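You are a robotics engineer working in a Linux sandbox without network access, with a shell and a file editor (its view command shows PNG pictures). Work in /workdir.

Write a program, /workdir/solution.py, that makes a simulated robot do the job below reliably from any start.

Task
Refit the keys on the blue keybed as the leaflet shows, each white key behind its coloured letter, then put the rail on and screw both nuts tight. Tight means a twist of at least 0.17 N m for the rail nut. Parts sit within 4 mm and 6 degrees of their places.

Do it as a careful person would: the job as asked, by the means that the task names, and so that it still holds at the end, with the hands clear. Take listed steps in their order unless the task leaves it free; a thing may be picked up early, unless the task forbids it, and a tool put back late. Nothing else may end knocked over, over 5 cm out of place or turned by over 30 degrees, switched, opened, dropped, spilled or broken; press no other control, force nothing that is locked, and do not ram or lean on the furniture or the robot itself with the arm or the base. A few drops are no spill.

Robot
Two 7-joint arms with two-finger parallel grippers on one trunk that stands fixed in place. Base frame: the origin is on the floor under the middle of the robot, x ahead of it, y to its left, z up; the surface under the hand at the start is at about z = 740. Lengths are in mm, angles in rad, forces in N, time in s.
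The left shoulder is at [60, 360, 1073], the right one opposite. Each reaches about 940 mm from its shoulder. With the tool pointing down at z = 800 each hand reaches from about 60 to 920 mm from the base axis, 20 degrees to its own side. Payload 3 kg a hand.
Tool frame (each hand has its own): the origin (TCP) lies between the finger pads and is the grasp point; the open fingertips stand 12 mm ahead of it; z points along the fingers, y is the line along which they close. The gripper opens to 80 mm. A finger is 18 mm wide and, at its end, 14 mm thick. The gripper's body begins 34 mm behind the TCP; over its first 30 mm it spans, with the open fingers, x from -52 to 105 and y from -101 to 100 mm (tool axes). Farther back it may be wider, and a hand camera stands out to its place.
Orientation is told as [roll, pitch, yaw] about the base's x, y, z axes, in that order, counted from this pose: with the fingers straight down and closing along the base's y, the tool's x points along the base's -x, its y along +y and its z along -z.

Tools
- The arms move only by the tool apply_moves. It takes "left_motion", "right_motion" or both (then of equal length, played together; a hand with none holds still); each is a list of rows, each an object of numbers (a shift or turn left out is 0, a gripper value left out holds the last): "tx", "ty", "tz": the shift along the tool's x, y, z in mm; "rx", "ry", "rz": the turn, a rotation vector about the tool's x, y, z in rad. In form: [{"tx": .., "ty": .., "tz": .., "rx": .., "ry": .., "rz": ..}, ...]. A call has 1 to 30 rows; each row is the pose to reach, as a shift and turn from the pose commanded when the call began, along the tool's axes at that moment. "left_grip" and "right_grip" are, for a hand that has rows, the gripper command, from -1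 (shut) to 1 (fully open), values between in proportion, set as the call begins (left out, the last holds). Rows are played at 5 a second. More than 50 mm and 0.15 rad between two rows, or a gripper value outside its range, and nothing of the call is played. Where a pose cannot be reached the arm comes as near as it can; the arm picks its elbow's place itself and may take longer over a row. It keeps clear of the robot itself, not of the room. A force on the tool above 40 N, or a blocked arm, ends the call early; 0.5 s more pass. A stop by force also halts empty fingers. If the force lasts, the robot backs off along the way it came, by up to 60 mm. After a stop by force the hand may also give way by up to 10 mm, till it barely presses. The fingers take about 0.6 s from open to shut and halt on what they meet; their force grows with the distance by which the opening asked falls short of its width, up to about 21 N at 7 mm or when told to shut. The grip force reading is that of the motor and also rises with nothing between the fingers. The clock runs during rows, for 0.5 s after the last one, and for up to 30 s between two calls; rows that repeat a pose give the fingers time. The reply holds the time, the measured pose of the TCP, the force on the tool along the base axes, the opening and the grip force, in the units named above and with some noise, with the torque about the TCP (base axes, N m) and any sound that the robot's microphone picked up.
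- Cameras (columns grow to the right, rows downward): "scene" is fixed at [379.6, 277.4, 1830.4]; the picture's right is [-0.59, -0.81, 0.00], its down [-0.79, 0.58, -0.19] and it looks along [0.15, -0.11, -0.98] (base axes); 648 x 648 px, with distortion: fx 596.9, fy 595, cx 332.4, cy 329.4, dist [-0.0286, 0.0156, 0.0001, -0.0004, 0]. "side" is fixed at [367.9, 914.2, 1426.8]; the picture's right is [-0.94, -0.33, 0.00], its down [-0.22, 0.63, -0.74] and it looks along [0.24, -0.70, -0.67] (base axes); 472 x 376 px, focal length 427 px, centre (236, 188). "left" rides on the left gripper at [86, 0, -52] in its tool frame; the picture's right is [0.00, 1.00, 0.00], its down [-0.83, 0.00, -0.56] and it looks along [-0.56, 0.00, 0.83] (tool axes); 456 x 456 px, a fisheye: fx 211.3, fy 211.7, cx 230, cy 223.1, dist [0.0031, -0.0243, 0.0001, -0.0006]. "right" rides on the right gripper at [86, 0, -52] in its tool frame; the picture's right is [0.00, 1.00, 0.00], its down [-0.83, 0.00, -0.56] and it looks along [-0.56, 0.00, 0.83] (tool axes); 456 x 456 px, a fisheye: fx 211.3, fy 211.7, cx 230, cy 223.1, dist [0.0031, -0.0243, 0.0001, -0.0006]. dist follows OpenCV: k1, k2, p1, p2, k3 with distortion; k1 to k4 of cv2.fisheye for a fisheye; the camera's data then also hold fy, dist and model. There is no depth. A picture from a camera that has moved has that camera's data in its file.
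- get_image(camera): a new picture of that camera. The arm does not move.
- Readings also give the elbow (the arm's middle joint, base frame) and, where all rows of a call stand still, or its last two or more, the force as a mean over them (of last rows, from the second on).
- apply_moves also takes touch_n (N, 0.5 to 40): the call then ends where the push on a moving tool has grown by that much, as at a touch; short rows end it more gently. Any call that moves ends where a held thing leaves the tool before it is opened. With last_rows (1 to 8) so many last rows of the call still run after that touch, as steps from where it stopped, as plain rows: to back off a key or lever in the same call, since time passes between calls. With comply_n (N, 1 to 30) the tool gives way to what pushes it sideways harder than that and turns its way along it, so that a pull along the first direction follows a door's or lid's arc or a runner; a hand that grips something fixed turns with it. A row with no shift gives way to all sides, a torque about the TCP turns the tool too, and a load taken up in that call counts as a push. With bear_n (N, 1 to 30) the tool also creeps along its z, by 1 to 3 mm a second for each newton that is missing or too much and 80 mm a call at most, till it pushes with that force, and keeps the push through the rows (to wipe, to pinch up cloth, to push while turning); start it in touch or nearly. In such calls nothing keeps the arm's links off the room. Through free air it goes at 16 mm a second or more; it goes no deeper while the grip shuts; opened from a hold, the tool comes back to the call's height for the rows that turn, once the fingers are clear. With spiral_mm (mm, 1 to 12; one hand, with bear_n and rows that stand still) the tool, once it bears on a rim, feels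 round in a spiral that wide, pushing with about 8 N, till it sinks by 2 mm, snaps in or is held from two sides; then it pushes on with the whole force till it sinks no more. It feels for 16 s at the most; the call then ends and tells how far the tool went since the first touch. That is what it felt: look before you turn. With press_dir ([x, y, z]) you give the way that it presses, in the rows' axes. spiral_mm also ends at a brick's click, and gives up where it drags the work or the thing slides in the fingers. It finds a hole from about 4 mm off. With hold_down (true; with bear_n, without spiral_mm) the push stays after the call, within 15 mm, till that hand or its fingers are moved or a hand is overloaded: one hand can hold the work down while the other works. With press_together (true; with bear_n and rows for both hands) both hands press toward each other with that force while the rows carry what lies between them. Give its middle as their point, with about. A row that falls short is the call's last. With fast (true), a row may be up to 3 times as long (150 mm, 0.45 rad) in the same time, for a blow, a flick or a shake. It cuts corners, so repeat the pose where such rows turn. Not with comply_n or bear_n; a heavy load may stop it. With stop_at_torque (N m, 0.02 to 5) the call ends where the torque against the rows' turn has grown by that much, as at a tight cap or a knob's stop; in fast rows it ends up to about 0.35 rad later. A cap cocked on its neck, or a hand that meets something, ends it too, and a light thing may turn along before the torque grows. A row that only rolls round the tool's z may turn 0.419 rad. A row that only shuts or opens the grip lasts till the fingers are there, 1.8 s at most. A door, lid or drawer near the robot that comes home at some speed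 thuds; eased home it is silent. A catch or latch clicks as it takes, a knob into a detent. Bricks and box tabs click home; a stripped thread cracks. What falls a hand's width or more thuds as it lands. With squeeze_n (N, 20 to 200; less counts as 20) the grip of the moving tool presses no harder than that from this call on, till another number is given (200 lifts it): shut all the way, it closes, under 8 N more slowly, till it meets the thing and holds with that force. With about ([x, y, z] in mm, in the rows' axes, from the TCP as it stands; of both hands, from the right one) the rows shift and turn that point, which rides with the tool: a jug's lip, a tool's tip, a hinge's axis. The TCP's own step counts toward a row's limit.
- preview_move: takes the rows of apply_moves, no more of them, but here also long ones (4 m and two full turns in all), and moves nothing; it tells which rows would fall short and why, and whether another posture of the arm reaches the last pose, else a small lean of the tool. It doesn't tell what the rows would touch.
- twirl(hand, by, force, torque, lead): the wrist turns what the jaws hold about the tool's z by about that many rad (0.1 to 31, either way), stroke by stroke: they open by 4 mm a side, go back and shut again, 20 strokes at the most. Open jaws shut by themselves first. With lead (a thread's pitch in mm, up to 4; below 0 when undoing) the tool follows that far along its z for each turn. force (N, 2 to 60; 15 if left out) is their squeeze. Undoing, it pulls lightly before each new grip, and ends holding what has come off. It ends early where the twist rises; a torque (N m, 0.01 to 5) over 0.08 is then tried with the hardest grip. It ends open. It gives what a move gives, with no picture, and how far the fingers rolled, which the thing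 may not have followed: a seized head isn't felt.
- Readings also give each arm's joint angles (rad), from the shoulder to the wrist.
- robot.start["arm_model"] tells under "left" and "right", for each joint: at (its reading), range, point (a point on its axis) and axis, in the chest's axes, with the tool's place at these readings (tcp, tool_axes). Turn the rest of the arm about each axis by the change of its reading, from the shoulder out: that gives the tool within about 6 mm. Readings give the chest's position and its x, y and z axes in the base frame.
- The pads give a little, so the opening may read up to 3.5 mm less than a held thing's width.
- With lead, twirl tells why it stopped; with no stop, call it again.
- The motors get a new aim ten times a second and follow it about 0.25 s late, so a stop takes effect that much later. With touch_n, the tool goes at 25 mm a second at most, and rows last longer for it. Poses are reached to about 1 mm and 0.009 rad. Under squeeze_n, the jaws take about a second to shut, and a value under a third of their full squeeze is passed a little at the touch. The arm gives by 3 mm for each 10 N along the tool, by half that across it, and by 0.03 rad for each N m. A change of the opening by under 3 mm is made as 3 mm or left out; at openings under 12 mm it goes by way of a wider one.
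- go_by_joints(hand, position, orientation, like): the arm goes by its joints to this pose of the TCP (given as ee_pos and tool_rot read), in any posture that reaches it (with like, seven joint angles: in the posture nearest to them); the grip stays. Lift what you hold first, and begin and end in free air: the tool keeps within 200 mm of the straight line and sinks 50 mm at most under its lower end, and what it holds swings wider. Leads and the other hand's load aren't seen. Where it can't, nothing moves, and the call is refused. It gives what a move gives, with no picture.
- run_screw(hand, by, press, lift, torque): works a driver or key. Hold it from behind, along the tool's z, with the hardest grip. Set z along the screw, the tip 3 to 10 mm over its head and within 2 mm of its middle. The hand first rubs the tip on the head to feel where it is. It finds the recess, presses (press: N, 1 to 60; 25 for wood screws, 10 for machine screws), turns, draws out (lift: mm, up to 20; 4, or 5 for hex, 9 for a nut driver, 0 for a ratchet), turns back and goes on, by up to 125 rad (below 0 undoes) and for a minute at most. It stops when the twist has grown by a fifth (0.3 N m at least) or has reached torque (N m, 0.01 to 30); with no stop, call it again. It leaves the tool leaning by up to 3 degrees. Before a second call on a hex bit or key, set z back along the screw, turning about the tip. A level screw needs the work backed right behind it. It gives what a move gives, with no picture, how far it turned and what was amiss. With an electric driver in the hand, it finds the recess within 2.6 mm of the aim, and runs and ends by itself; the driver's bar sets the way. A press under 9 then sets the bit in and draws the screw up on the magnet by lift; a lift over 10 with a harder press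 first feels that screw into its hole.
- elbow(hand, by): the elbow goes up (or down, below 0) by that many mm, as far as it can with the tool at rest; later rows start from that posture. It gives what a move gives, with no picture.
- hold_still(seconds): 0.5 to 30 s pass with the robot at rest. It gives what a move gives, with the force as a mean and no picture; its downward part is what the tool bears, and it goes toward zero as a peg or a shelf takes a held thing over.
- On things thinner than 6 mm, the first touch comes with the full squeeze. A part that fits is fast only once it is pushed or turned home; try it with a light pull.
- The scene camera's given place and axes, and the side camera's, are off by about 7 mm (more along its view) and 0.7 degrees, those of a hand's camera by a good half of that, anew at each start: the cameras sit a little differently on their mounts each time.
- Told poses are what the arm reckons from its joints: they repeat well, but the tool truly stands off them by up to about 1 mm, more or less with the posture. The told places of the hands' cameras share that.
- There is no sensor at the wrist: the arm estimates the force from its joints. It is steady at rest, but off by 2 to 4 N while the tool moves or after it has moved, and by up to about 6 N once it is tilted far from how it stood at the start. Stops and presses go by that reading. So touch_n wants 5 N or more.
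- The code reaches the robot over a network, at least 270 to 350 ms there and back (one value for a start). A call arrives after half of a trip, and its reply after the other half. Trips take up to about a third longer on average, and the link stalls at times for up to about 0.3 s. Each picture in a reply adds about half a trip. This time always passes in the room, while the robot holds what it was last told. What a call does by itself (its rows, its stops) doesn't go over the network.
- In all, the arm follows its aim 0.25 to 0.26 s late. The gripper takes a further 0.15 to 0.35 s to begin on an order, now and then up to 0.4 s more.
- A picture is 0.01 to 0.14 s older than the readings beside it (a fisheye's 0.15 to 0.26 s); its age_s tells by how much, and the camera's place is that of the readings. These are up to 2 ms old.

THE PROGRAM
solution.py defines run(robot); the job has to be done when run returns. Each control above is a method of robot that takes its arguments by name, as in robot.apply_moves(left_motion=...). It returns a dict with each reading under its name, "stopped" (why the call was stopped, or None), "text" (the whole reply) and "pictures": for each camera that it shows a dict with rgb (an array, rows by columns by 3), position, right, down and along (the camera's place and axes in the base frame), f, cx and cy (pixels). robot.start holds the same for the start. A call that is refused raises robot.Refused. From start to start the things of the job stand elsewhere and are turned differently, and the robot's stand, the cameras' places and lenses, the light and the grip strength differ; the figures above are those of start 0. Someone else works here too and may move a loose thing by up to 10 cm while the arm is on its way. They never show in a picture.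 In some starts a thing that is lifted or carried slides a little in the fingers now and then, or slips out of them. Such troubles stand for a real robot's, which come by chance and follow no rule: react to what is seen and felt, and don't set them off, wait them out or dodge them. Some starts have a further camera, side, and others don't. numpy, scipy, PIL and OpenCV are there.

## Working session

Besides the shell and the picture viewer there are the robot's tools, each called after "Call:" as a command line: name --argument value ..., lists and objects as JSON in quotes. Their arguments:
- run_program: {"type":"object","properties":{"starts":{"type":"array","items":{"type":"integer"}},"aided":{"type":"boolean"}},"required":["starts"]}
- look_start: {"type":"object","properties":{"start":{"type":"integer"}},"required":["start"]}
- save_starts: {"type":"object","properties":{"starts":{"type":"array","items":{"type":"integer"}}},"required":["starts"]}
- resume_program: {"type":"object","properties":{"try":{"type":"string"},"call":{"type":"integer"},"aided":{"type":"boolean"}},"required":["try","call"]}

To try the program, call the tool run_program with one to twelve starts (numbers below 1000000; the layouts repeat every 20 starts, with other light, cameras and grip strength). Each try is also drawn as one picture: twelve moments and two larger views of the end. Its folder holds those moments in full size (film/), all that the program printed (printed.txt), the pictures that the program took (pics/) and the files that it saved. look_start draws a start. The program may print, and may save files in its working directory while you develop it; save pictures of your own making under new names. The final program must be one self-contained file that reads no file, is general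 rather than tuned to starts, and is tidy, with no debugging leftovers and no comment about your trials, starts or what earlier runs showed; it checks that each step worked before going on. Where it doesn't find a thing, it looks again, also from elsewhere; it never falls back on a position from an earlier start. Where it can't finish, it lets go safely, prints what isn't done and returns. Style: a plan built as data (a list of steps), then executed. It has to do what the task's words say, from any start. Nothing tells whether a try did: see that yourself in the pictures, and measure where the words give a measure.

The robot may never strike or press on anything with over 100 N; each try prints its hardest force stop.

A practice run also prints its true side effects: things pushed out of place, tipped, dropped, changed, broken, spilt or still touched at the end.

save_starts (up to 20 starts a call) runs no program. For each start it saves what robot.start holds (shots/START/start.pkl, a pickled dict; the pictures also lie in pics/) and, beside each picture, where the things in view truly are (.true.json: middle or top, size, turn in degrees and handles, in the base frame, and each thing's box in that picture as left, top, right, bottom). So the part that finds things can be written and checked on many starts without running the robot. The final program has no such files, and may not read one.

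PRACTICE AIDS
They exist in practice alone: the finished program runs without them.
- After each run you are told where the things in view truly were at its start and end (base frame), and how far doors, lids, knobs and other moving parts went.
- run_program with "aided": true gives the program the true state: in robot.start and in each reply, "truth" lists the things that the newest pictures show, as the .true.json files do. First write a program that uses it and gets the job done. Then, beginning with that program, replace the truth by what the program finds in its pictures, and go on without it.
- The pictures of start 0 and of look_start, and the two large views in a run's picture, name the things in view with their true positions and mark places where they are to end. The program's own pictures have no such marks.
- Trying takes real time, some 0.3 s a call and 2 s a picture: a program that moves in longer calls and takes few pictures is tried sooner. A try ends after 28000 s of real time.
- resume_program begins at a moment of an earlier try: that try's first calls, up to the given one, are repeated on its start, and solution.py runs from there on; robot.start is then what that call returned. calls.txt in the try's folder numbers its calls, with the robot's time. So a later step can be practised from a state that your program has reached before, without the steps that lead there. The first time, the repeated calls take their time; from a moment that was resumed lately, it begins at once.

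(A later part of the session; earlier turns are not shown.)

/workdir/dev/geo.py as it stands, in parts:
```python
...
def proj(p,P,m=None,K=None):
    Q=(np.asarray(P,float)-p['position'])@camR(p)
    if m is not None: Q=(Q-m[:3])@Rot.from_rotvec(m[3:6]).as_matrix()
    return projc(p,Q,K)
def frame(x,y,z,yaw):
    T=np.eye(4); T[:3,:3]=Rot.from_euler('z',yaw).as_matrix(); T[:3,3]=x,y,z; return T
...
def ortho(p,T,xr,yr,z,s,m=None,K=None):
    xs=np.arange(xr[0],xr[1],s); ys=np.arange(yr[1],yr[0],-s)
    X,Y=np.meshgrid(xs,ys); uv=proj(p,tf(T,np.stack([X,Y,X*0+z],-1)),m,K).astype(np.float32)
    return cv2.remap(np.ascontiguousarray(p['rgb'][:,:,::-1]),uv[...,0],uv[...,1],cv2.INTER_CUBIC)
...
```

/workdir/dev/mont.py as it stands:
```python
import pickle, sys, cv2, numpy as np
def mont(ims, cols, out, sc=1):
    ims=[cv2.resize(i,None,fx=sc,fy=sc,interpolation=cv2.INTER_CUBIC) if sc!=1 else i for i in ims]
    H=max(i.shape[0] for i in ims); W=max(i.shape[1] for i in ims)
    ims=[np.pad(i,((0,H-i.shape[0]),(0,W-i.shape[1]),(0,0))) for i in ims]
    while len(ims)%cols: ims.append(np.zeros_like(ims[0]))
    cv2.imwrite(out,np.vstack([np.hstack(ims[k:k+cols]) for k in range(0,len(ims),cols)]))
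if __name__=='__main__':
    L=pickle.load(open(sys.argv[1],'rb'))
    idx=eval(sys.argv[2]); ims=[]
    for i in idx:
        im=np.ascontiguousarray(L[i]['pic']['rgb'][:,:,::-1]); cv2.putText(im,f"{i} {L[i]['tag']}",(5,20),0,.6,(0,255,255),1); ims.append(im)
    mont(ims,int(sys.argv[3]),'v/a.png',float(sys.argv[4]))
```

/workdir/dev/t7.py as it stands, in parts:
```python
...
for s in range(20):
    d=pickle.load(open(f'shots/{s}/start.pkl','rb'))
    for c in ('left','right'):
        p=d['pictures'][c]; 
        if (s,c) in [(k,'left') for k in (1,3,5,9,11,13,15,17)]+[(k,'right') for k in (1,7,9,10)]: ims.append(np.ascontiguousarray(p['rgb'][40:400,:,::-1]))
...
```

View /workdir/v/a.png

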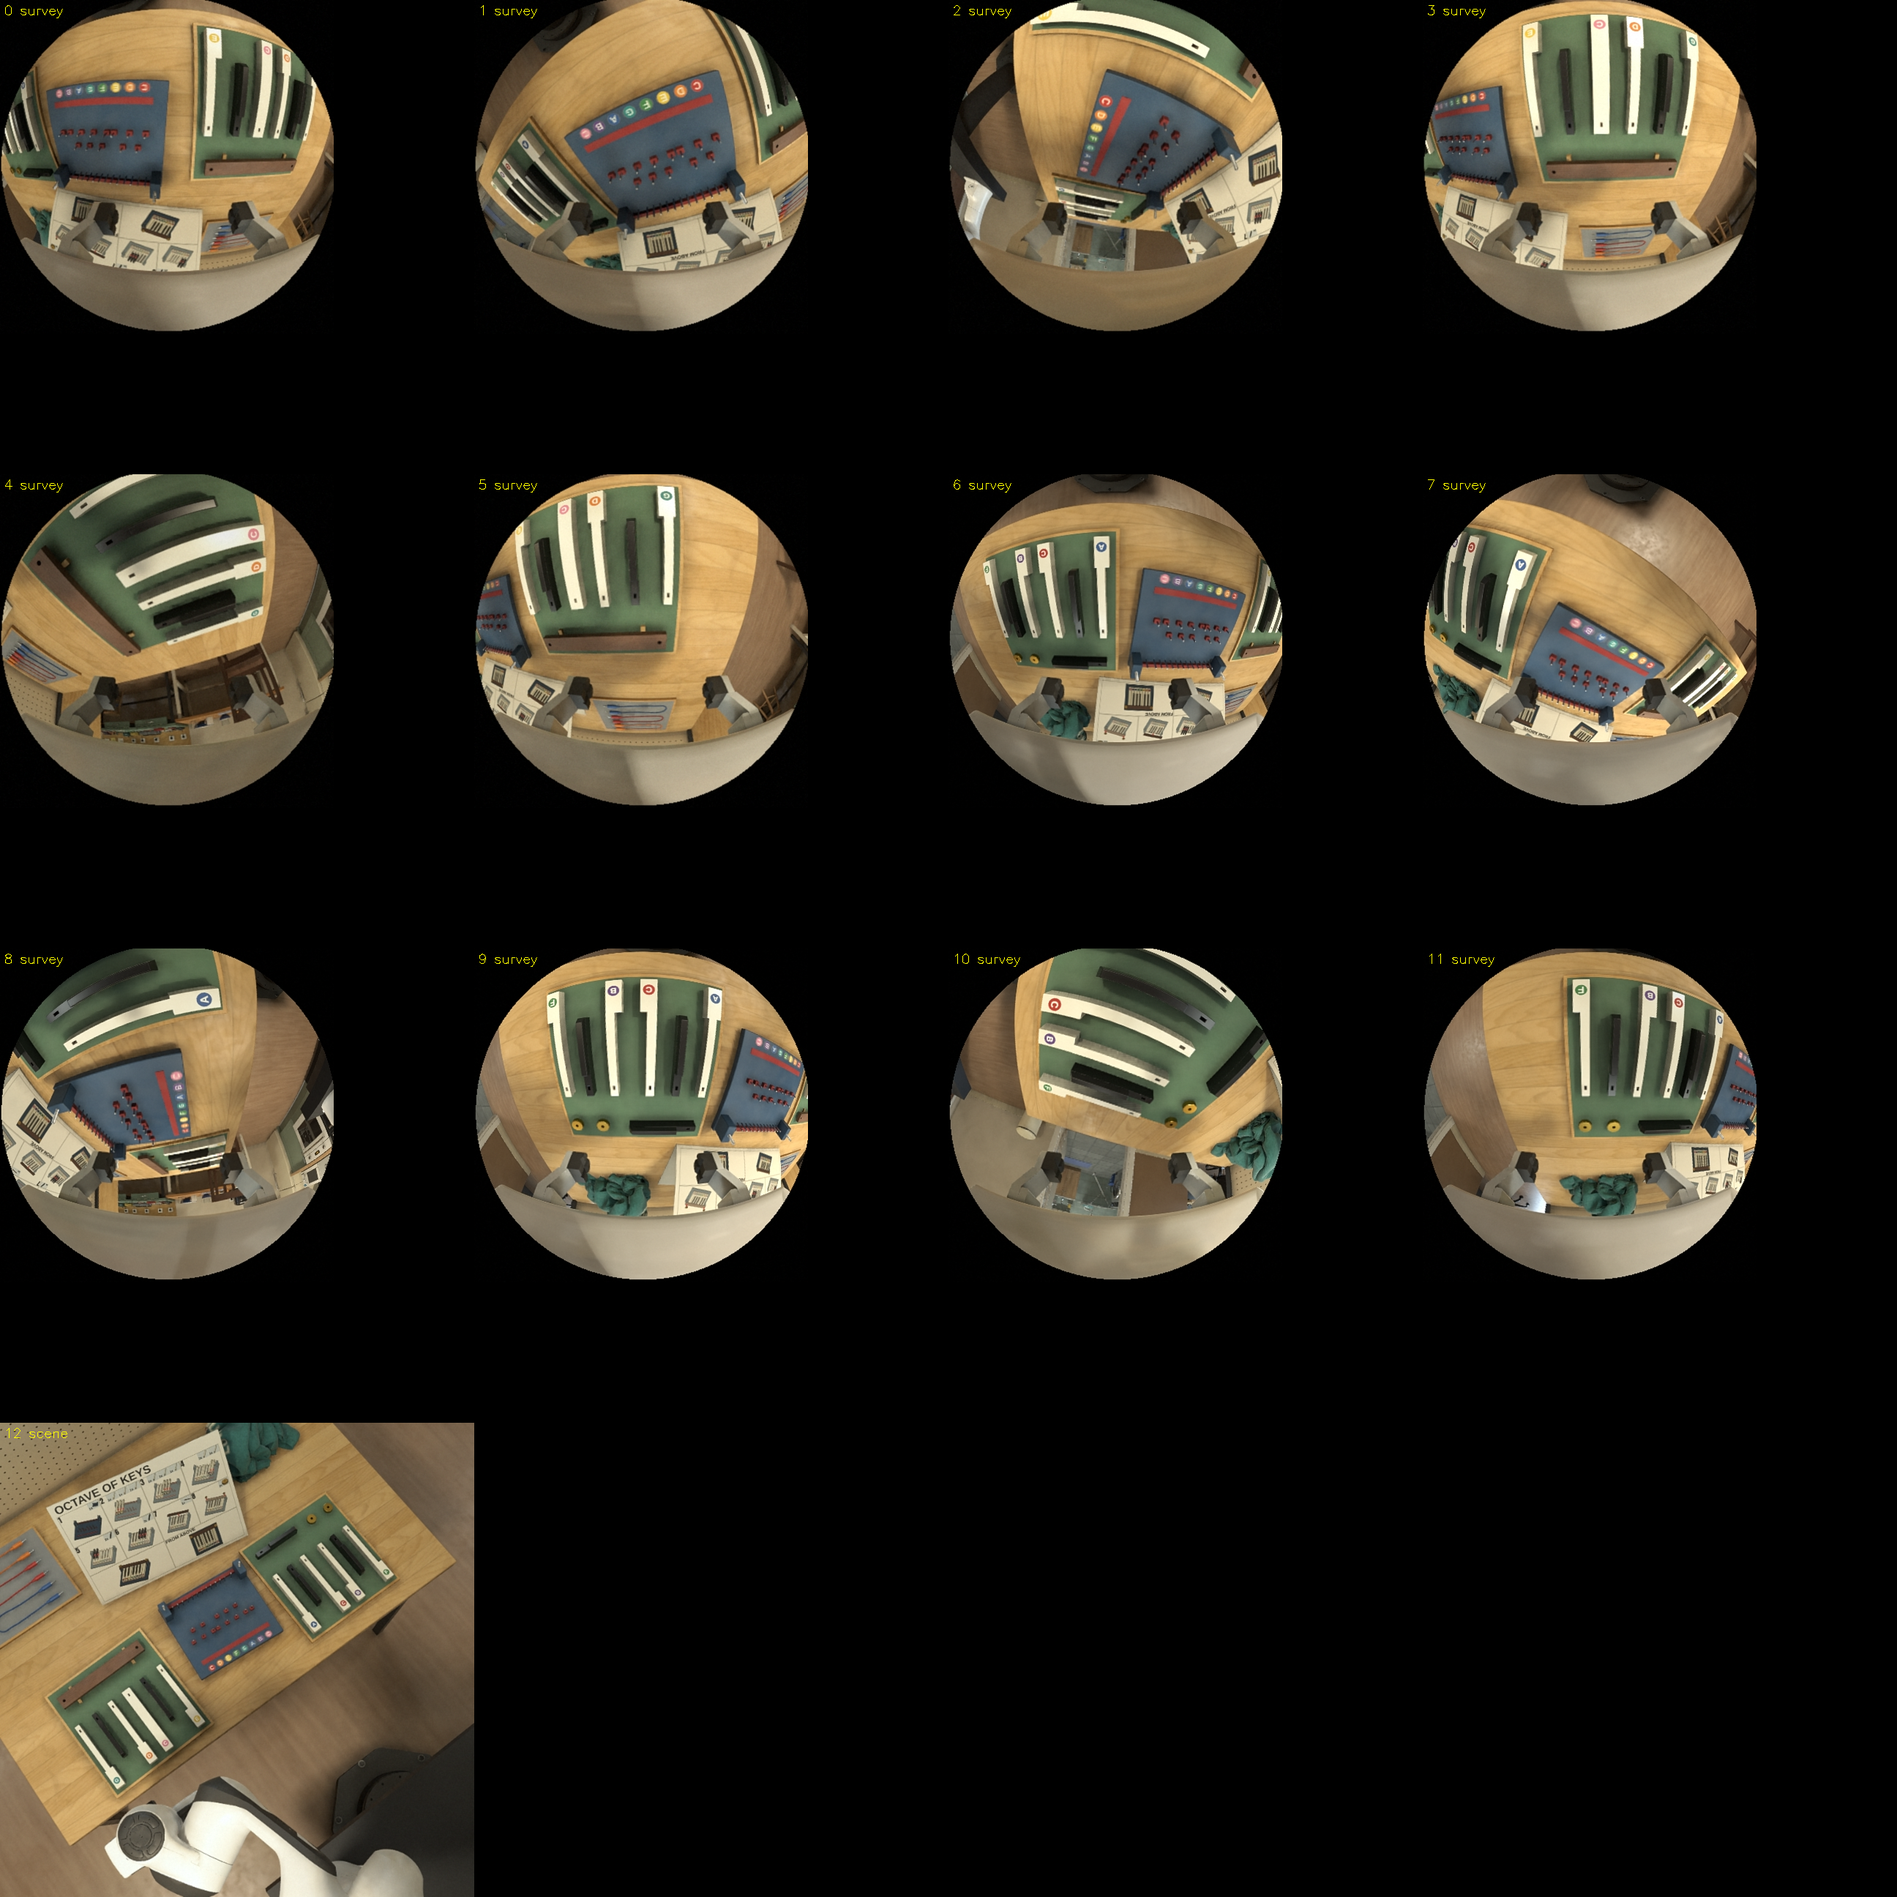

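```bash
cd /workdir; python3 - <<'E'
import pickle, json, glob, numpy as np, sys, cv2
sys.path.insert(0,'dev')
from geo import *; from mont import mont
ims=[]
for s in range(20):
    st=pickle.load(open(f'shots/{s}/start.pkl','rb'))
    T={}
    for f in glob.glob(f'shots/{s}/pics/*.true.json'):
        for t in json.load(open(f))['things']: T[(t['name'],tuple(t['centre']))]=t
    print(s, list(st['pictures']), st['pictures']['scene']['position'], st['chest position'], st['left_ee_pos'], st['right_ee_pos'])
    print('   ',' '.join(f"{n.split()[0][:4] if 'key r' not in n else 'RAIL'}({c[0]:.0f},{c[1]:.0f},{t['yaw']:.0f})" for (n,c),t in sorted(T.items(),key=lambda a:-a[0][1][1])))
    p=st['pictures']['scene']
    im=ortho(p,frame(0,0,740,-np.pi/2),(-800,600),(330,1050),20,3)
    cv2.putText(im,str(s),(5,20),0,.7,(0,255,255),2); ims.append(im)
mont(ims,4,'v/a.png')
E
```

```text
0 ['scene', 'right', 'left', 'side'] [ 379.6  277.4 1830.4] [-0.2, -0.1, 1073.1] [600.2, 242.2, 1041.5] [465.3, -240.8, 1008.0]
    teal(640,581,-90) blac(631,516,-91) oran(604,470,-91) RAIL(763,442,-91) pink(603,423,-91) blac(627,375,-91) yell(600,329,-91) blue(689,141,-94) blue(643,-31,85) blac(646,-80,-90) blac(780,-94,0) red(620,-127,-90) purp(609,-168,88) rail(780,-210,-90) blac(646,-221,-90) gree(620,-268,-90)
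1 ['scene', 'right', 'left', 'side'] [ 348.4  414.  2159.8] [-0.1, -0.0, 1072.9] [606.6, 324.1, 1087.8] [512.1, -145.4, 1063.7]
    teal(644,625,-88) blac(671,578,-88) oran(647,531,-88) RAIL(807,512,-88) pink(648,484,-88) blac(675,437,-88) yell(651,390,-88) blue(749,195,-95) blue(670,17,-90) blac(696,-30,-90) blac(830,-44,0) red(670,-77,-90) purp(670,-124,-90) rail(830,-160,-90) blac(696,-171,-90) gree(670,-218,-90)
2 ['scene', 'right', 'left', 'side'] [ 875.9  399.2 2103.3] [-0.1, -0.0, 1073.0] [632.1, 113.4, 1074.8] [563.4, -402.0, 1057.6]
    teal(570,417,-90) blac(596,370,-90) oran(570,323,-90) RAIL(730,300,-90) pink(570,276,-90) blac(596,229,-90) yell(570,182,-90) blue(651,1,-96) blue(570,-183,-90) blac(596,-230,-90) blac(730,-244,0) red(570,-277,-90) purp(570,-324,-90) rail(730,-360,-90) blac(596,-371,-90) gree(571,-420,83)
3 ['scene', 'right', 'left', 'side'] [ 215.2  231.4 2120.2] [-0.0, -0.0, 1072.9] [614.7, 192.4, 1065.6] [468.1, -360.0, 992.1]
    teal(672,474,-90) blac(698,427,-90) oran(672,380,-90) RAIL(832,356,-90) pink(672,333,-90) blac(697,286,-90) yell(671,239,-90) blue(717,44,-92) blue(670,-133,-90) blac(696,-180,-90) blac(830,-194,0) red(670,-227,-90) purp(670,-274,-90) rail(830,-310,-90) blac(696,-321,-90) gree(670,-367,-90)
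4 ['scene', 'right', 'left', 'side'] [ 162.3  118.9 2111.9] [0.1, 0.1, 1072.9] [482.9, 45.1, 994.8] [516.1, -378.3, 1059.8]
    teal(643,425,-87) blac(671,379,-87) oran(647,331,-87) RAIL(808,314,-87) pink(649,284,-87) blac(677,238,-87) yell(653,190,-87) blue(748,-14,-92) blue(670,-183,-90) blac(696,-230,-90) blac(830,-244,0) red(670,-277,-90) purp(670,-324,-90) rail(830,-360,-90) blac(696,-371,-90) gree(670,-417,-90)
5 ['scene', 'right', 'left', 'side'] [ 189.1  329.9 2138. ] [-0.0, -0.2, 1072.8] [540.2, 209.5, 1009.3] [479.6, -335.7, 1008.7]
    teal(558,514,-86) blac(587,469,-86) oran(564,420,-86) RAIL(725,407,-86) pink(567,373,-86) blac(596,328,-86) yell(573,279,-86) blue(658,86,-91) blue(570,-83,-90) blac(596,-130,-90) blac(730,-144,0) red(570,-177,-90) purp(570,-224,-90) rail(730,-260,-90) blac(596,-271,-90) gree(570,-317,-90)
6 ['scene', 'right', 'left', 'side'] [ 856.  -165.4 1792.3] [-0.1, 0.0, 1072.9] [563.6, 134.2, 1091.3] [557.6, -329.7, 1091.8]
    teal(570,468,-90) blac(596,421,-90) oran(570,374,-90) RAIL(730,350,-90) pink(570,327,-90) blac(596,280,-90) yell(570,233,-90) blue(626,61,-90) blue(570,-133,-90) blac(596,-180,-90) blac(730,-194,0) red(570,-227,-90) purp(570,-274,-90) rail(730,-310,-90) blac(596,-321,-90) gree(570,-367,-90)
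7 ['scene', 'right', 'left', 'side'] [ 119.5  398.1 2142.3] [0.2, -0.3, 1072.8] [535.0, 242.3, 1043.6] [627.6, -171.4, 1035.9]
    teal(503,615,-90) blac(529,568,-90) oran(503,521,-90) RAIL(663,498,-90) pink(503,474,-90) blac(530,427,-90) yell(504,380,-90) blue(587,198,8) blue(510,16,-90) blac(536,-31,-90) blac(670,-46,0) red(510,-78,-90) purp(510,-125,-90) rail(670,-162,-90) blac(536,-172,-90) gree(509,-219,-90)
8 ['scene', 'right', 'left', 'side'] [ 190.4  291.  2113.3] [-0.1, 0.1, 1073.0] [653.3, 130.9, 1025.3] [488.9, -327.5, 1031.5]
    teal(620,467,-90) blac(646,420,-90) oran(620,373,-90) RAIL(780,350,-90) pink(620,326,-90) blac(646,279,-90) yell(620,232,-90) blue(659,51,-99) blue(624,-134,-94) blac(648,-182,-94) blac(780,-205,-4) red(619,-227,-94) purp(616,-274,-94) rail(773,-321,-94) blac(639,-323,-94) gree(610,-368,-94)
9 ['scene', 'right', 'left', 'side'] [ 324.4  314.  1822.5] [-0.0, 0.0, 1073.1] [564.4, 255.7, 1017.1] [540.4, -176.1, 1059.5]
    teal(520,617,-90) blac(546,570,-90) oran(520,523,-90) RAIL(680,500,-90) pink(520,476,-90) blac(546,429,-90) yell(520,382,-90) blue(584,203,-95) blue(507,17,-89) blac(534,-30,-89) blac(668,-42,1) red(508,-77,-89) purp(509,-124,-89) rail(670,-158,-89) blac(536,-171,-89) gree(493,-221,82)
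10 ['scene', 'right', 'left', 'side'] [  97.2  377.  2127. ] [0.1, -0.1, 1073.0] [513.8, 220.7, 1058.7] [597.2, -252.1, 998.8]
    teal(520,567,-90) blac(546,520,-90) oran(520,473,-90) RAIL(680,450,-90) pink(520,426,-90) blac(546,379,-90) yell(520,332,-90) blue(604,151,-81) blue(520,-33,-90) blac(546,-80,-90) blac(680,-94,0) red(520,-127,-90) purp(520,-174,-90) rail(680,-210,-90) blac(536,-216,81) gree(520,-268,-90)
11 ['scene', 'right', 'left', 'side'] [ 176.2  247.5 2179.1] [-0.1, 0.0, 1073.1] [499.9, 303.5, 1031.5] [512.5, -164.2, 999.8]
    teal(526,624,-92) blac(576,570,-96) oran(523,530,-92) RAIL(682,501,-92) pink(521,483,-92) blac(545,435,-92) yell(517,389,-92) blue(604,214,-88) blue(520,17,-90) blac(546,-30,-90) blac(680,-44,0) red(520,-77,-90) purp(520,-124,-90) rail(680,-160,-90) blac(546,-171,-90) gree(520,-218,-90)
12 ['scene', 'right', 'left', 'side'] [ 606.7  -13.5 1859.1] [-0.0, 0.1, 1073.2] [517.1, 2.3, 1078.8] [562.9, -401.2, 994.6]
    teal(502,417,-91) blac(527,369,-91) oran(500,323,-91) RAIL(659,296,-91) pink(498,276,-91) blac(523,228,-91) yell(496,182,-91) blue(560,-17,-91) blue(520,-183,-90) blac(546,-230,-90) blac(680,-244,0) red(520,-277,-90) purp(520,-324,-90) rail(680,-360,-90) blac(533,-375,92) gree(520,-418,-90)
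13 ['scene', 'right', 'left', 'side'] [ 465.5  183.5 1849.6] [-0.1, -0.1, 1073.0] [548.5, 184.5, 1056.8] [534.4, -240.4, 993.5]
    teal(704,532,-87) blac(696,470,-90) oran(670,423,-90) RAIL(830,400,-90) pink(670,376,-90) blac(696,329,-90) yell(670,282,-90) blue(738,111,-93) blue(677,-85,-92) blac(701,-134,-92) blac(834,-154,-2) red(672,-179,-92) purp(670,-226,-92) rail(829,-270,-92) blac(694,-274,-92) gree(666,-320,-92)
14 ['scene', 'right', 'left', 'side'] [ 472.3 -226.  1813.9] [-0.1, 0.1, 1073.1] [407.2, 50.7, 1092.4] [471.6, -380.3, 1021.0]
    teal(614,465,-87) blac(643,420,-87) oran(620,371,-87) RAIL(781,357,-87) pink(623,324,-87) blac(652,279,-87) yell(629,230,-87) blue(704,35,-90) blue(598,-131,-90) blac(624,-178,-90) blac(770,-202,91) red(598,-225,-90) purp(599,-272,-90) rail(759,-308,-90) blac(625,-319,-90) gree(586,-372,-75)
15 ['scene', 'right', 'left', 'side'] [ 683.1  153.7 2218.1] [0.1, -0.0, 1073.0] [618.6, 217.1, 1079.5] [460.0, -265.7, 1000.9]
    teal(590,520,-87) blac(618,474,-87) oran(594,426,-87) RAIL(755,410,-87) pink(596,379,-87) blac(624,333,-87) yell(600,285,-87) blue(692,101,-88) blue(620,-83,-90) blac(646,-130,-90) blac(780,-144,0) red(620,-177,-90) purp(620,-224,-90) rail(780,-260,-90) blac(646,-271,-90) gree(620,-318,-90)
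16 ['scene', 'right', 'left', 'side'] [ 811.9  148.5 1814.4] [-0.0, 0.1, 1073.1] [602.1, 166.8, 1039.8] [452.1, -373.2, 989.6]
    teal(513,474,-89) blac(540,427,-89) oran(515,380,-89) RAIL(675,360,-89) pink(516,333,-89) blac(543,286,-89) yell(518,239,-89) blue(555,59,-95) blue(520,-133,-90) blac(546,-180,-90) blac(680,-194,0) red(520,-227,-90) purp(520,-274,-90) rail(680,-310,-90) blac(546,-321,-90) gree(520,-367,-90)
17 ['scene', 'right', 'left', 'side'] [ 449.6  358.9 1802.7] [-0.0, 0.2, 1072.8] [583.8, 177.9, 1064.2] [582.5, -331.7, 1032.7]
    teal(620,517,-90) blac(646,470,-90) oran(620,423,-90) RAIL(780,400,-90) pink(602,372,82) blac(646,329,-90) yell(620,282,-90) blue(676,100,-87) blue(620,-83,-90) blac(646,-130,-90) blac(780,-144,0) red(620,-177,-90) purp(620,-224,-90) rail(780,-260,-90) blac(646,-271,-90) gree(620,-318,-90)
18 ['scene', 'right', 'left', 'side'] [ 286.3  154.  1842. ] [-0.1, -0.0, 1073.0] [532.2, 218.2, 1059.7] [469.0, -253.3, 987.4]
    teal(506,573,-90) blac(532,526,-90) oran(506,479,-90) RAIL(665,455,-90) pink(505,432,-90) blac(531,385,-90) yell(505,338,-90) blue(602,150,-92) blue(528,-37,-94) blac(550,-86,-94) blac(683,-110,-4) red(521,-131,-94) purp(517,-177,-94) blac(540,-226,-94) rail(674,-226,-94) gree(510,-271,-94)
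19 ['scene', 'right', 'left', 'side'] [ 622.9  208.  1858.5] [0.0, -0.1, 1073.0] [472.8, 222.4, 988.1] [498.7, -186.8, 992.1]
    teal(520,567,-90) blac(546,520,-90) oran(520,473,-90) RAIL(680,450,-90) pink(520,426,-90) blac(546,379,-90) yell(520,332,-90) blue(601,149,-97) blue(515,-36,-91) blac(540,-84,-91) blac(674,-101,-1) red(514,-130,-91) purp(513,-177,-91) rail(672,-217,-91) blac(538,-225,-91) gree(500,-286,-113)
```

View /workdir/v/a.png

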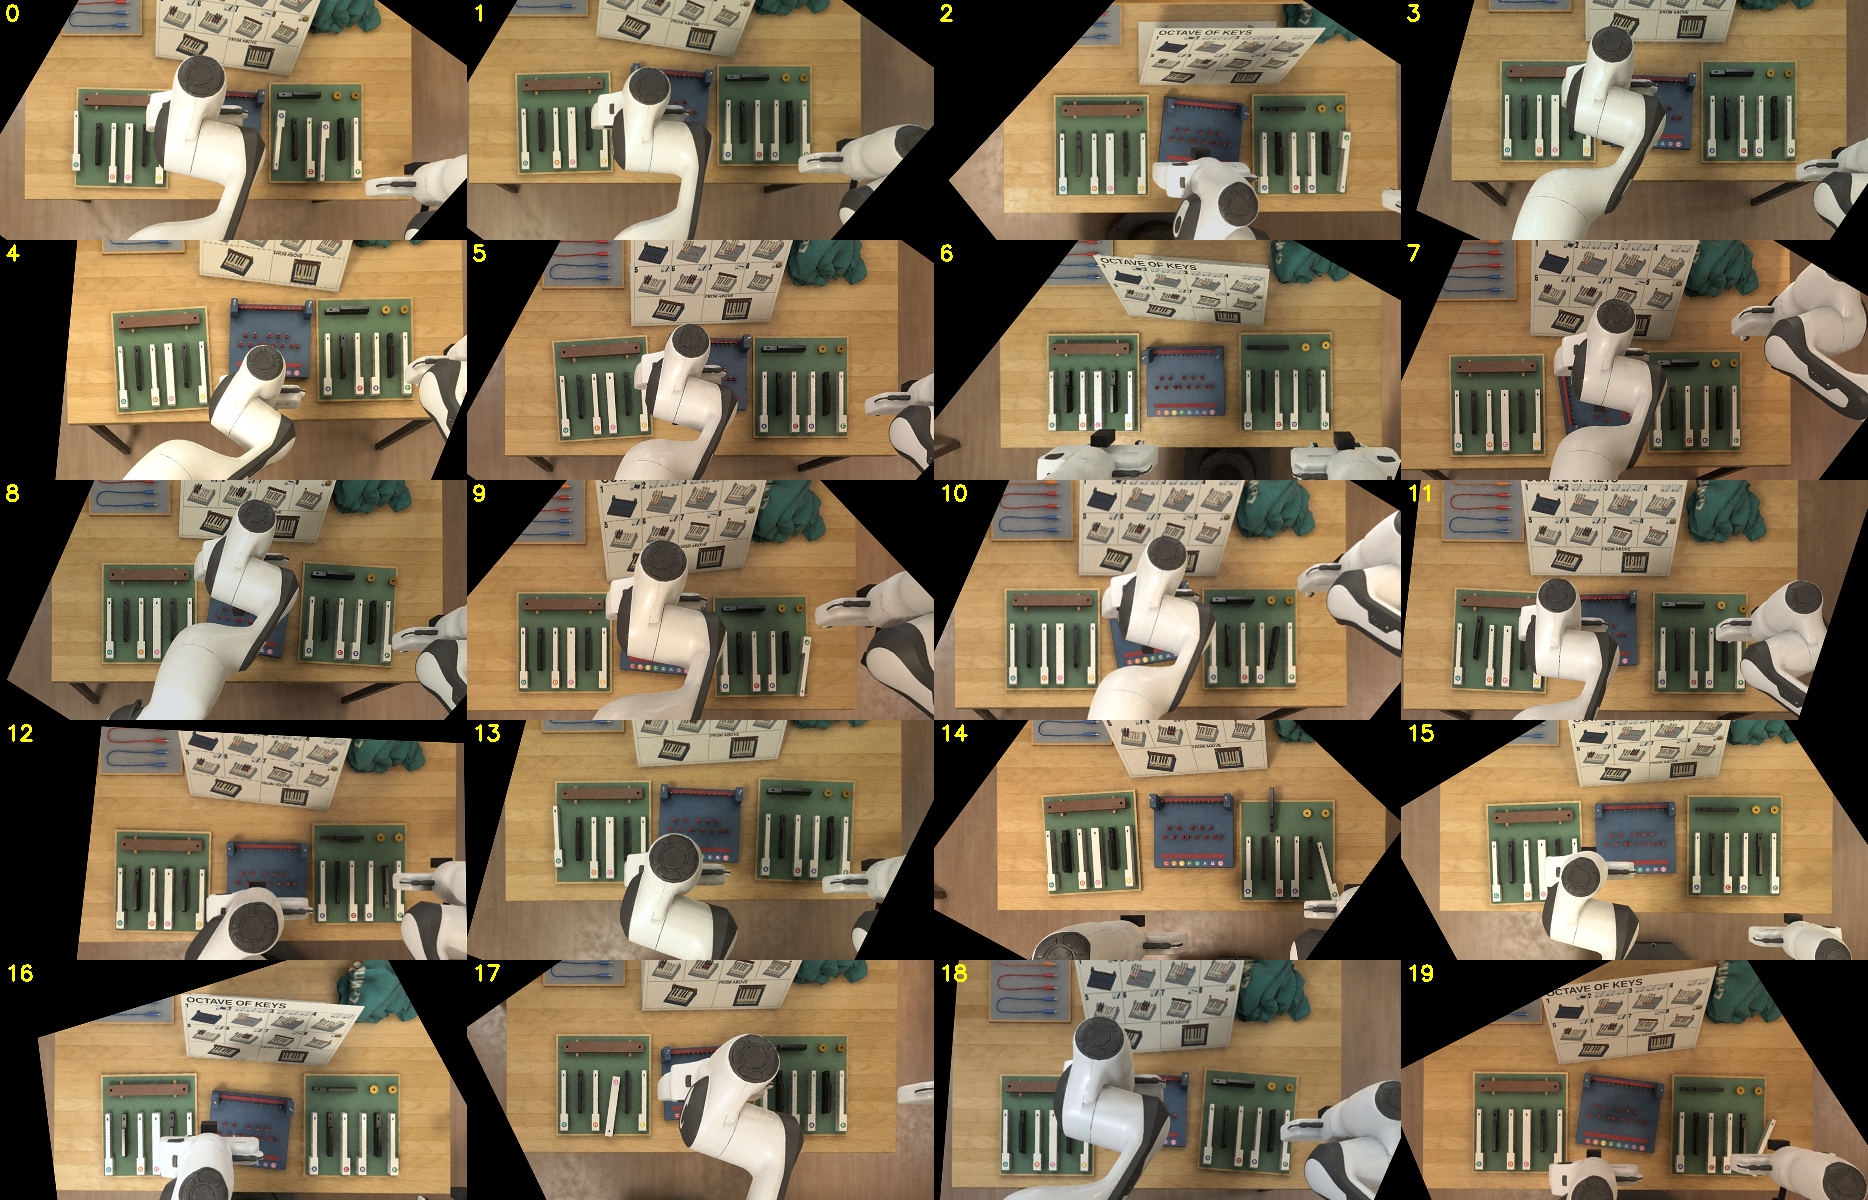

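```bash
cd /workdir; python3 dev/mont.py runs/004_start19/log.pkl "[0,1,6,16,17,22,23,28,30]" 3 1.4; ls runs/006_start1 runs/006_start1/pics | head -20; cat runs/006_start1/pics/001*.json | head -c 900; head -5 runs/006_start1/calls.txt
```

```text
runs/006_start1:
calls.txt
film
film.png
log.pkl
pics
printed.txt
solution.py

runs/006_start1/pics:
000_left.json
000_left.png
000_right.json
000_right.png
000_scene.json
000_scene.png
000_side.json
000_side.png
003_left.json
003_left.png
1 3.1 s apply_moves
2 4.9 s apply_moves
3 5.3 s get_image
4 7.2 s apply_moves
5 7.5 s get_imagecat: 'runs/006_start1/pics/001*.json': No such file or directory
```

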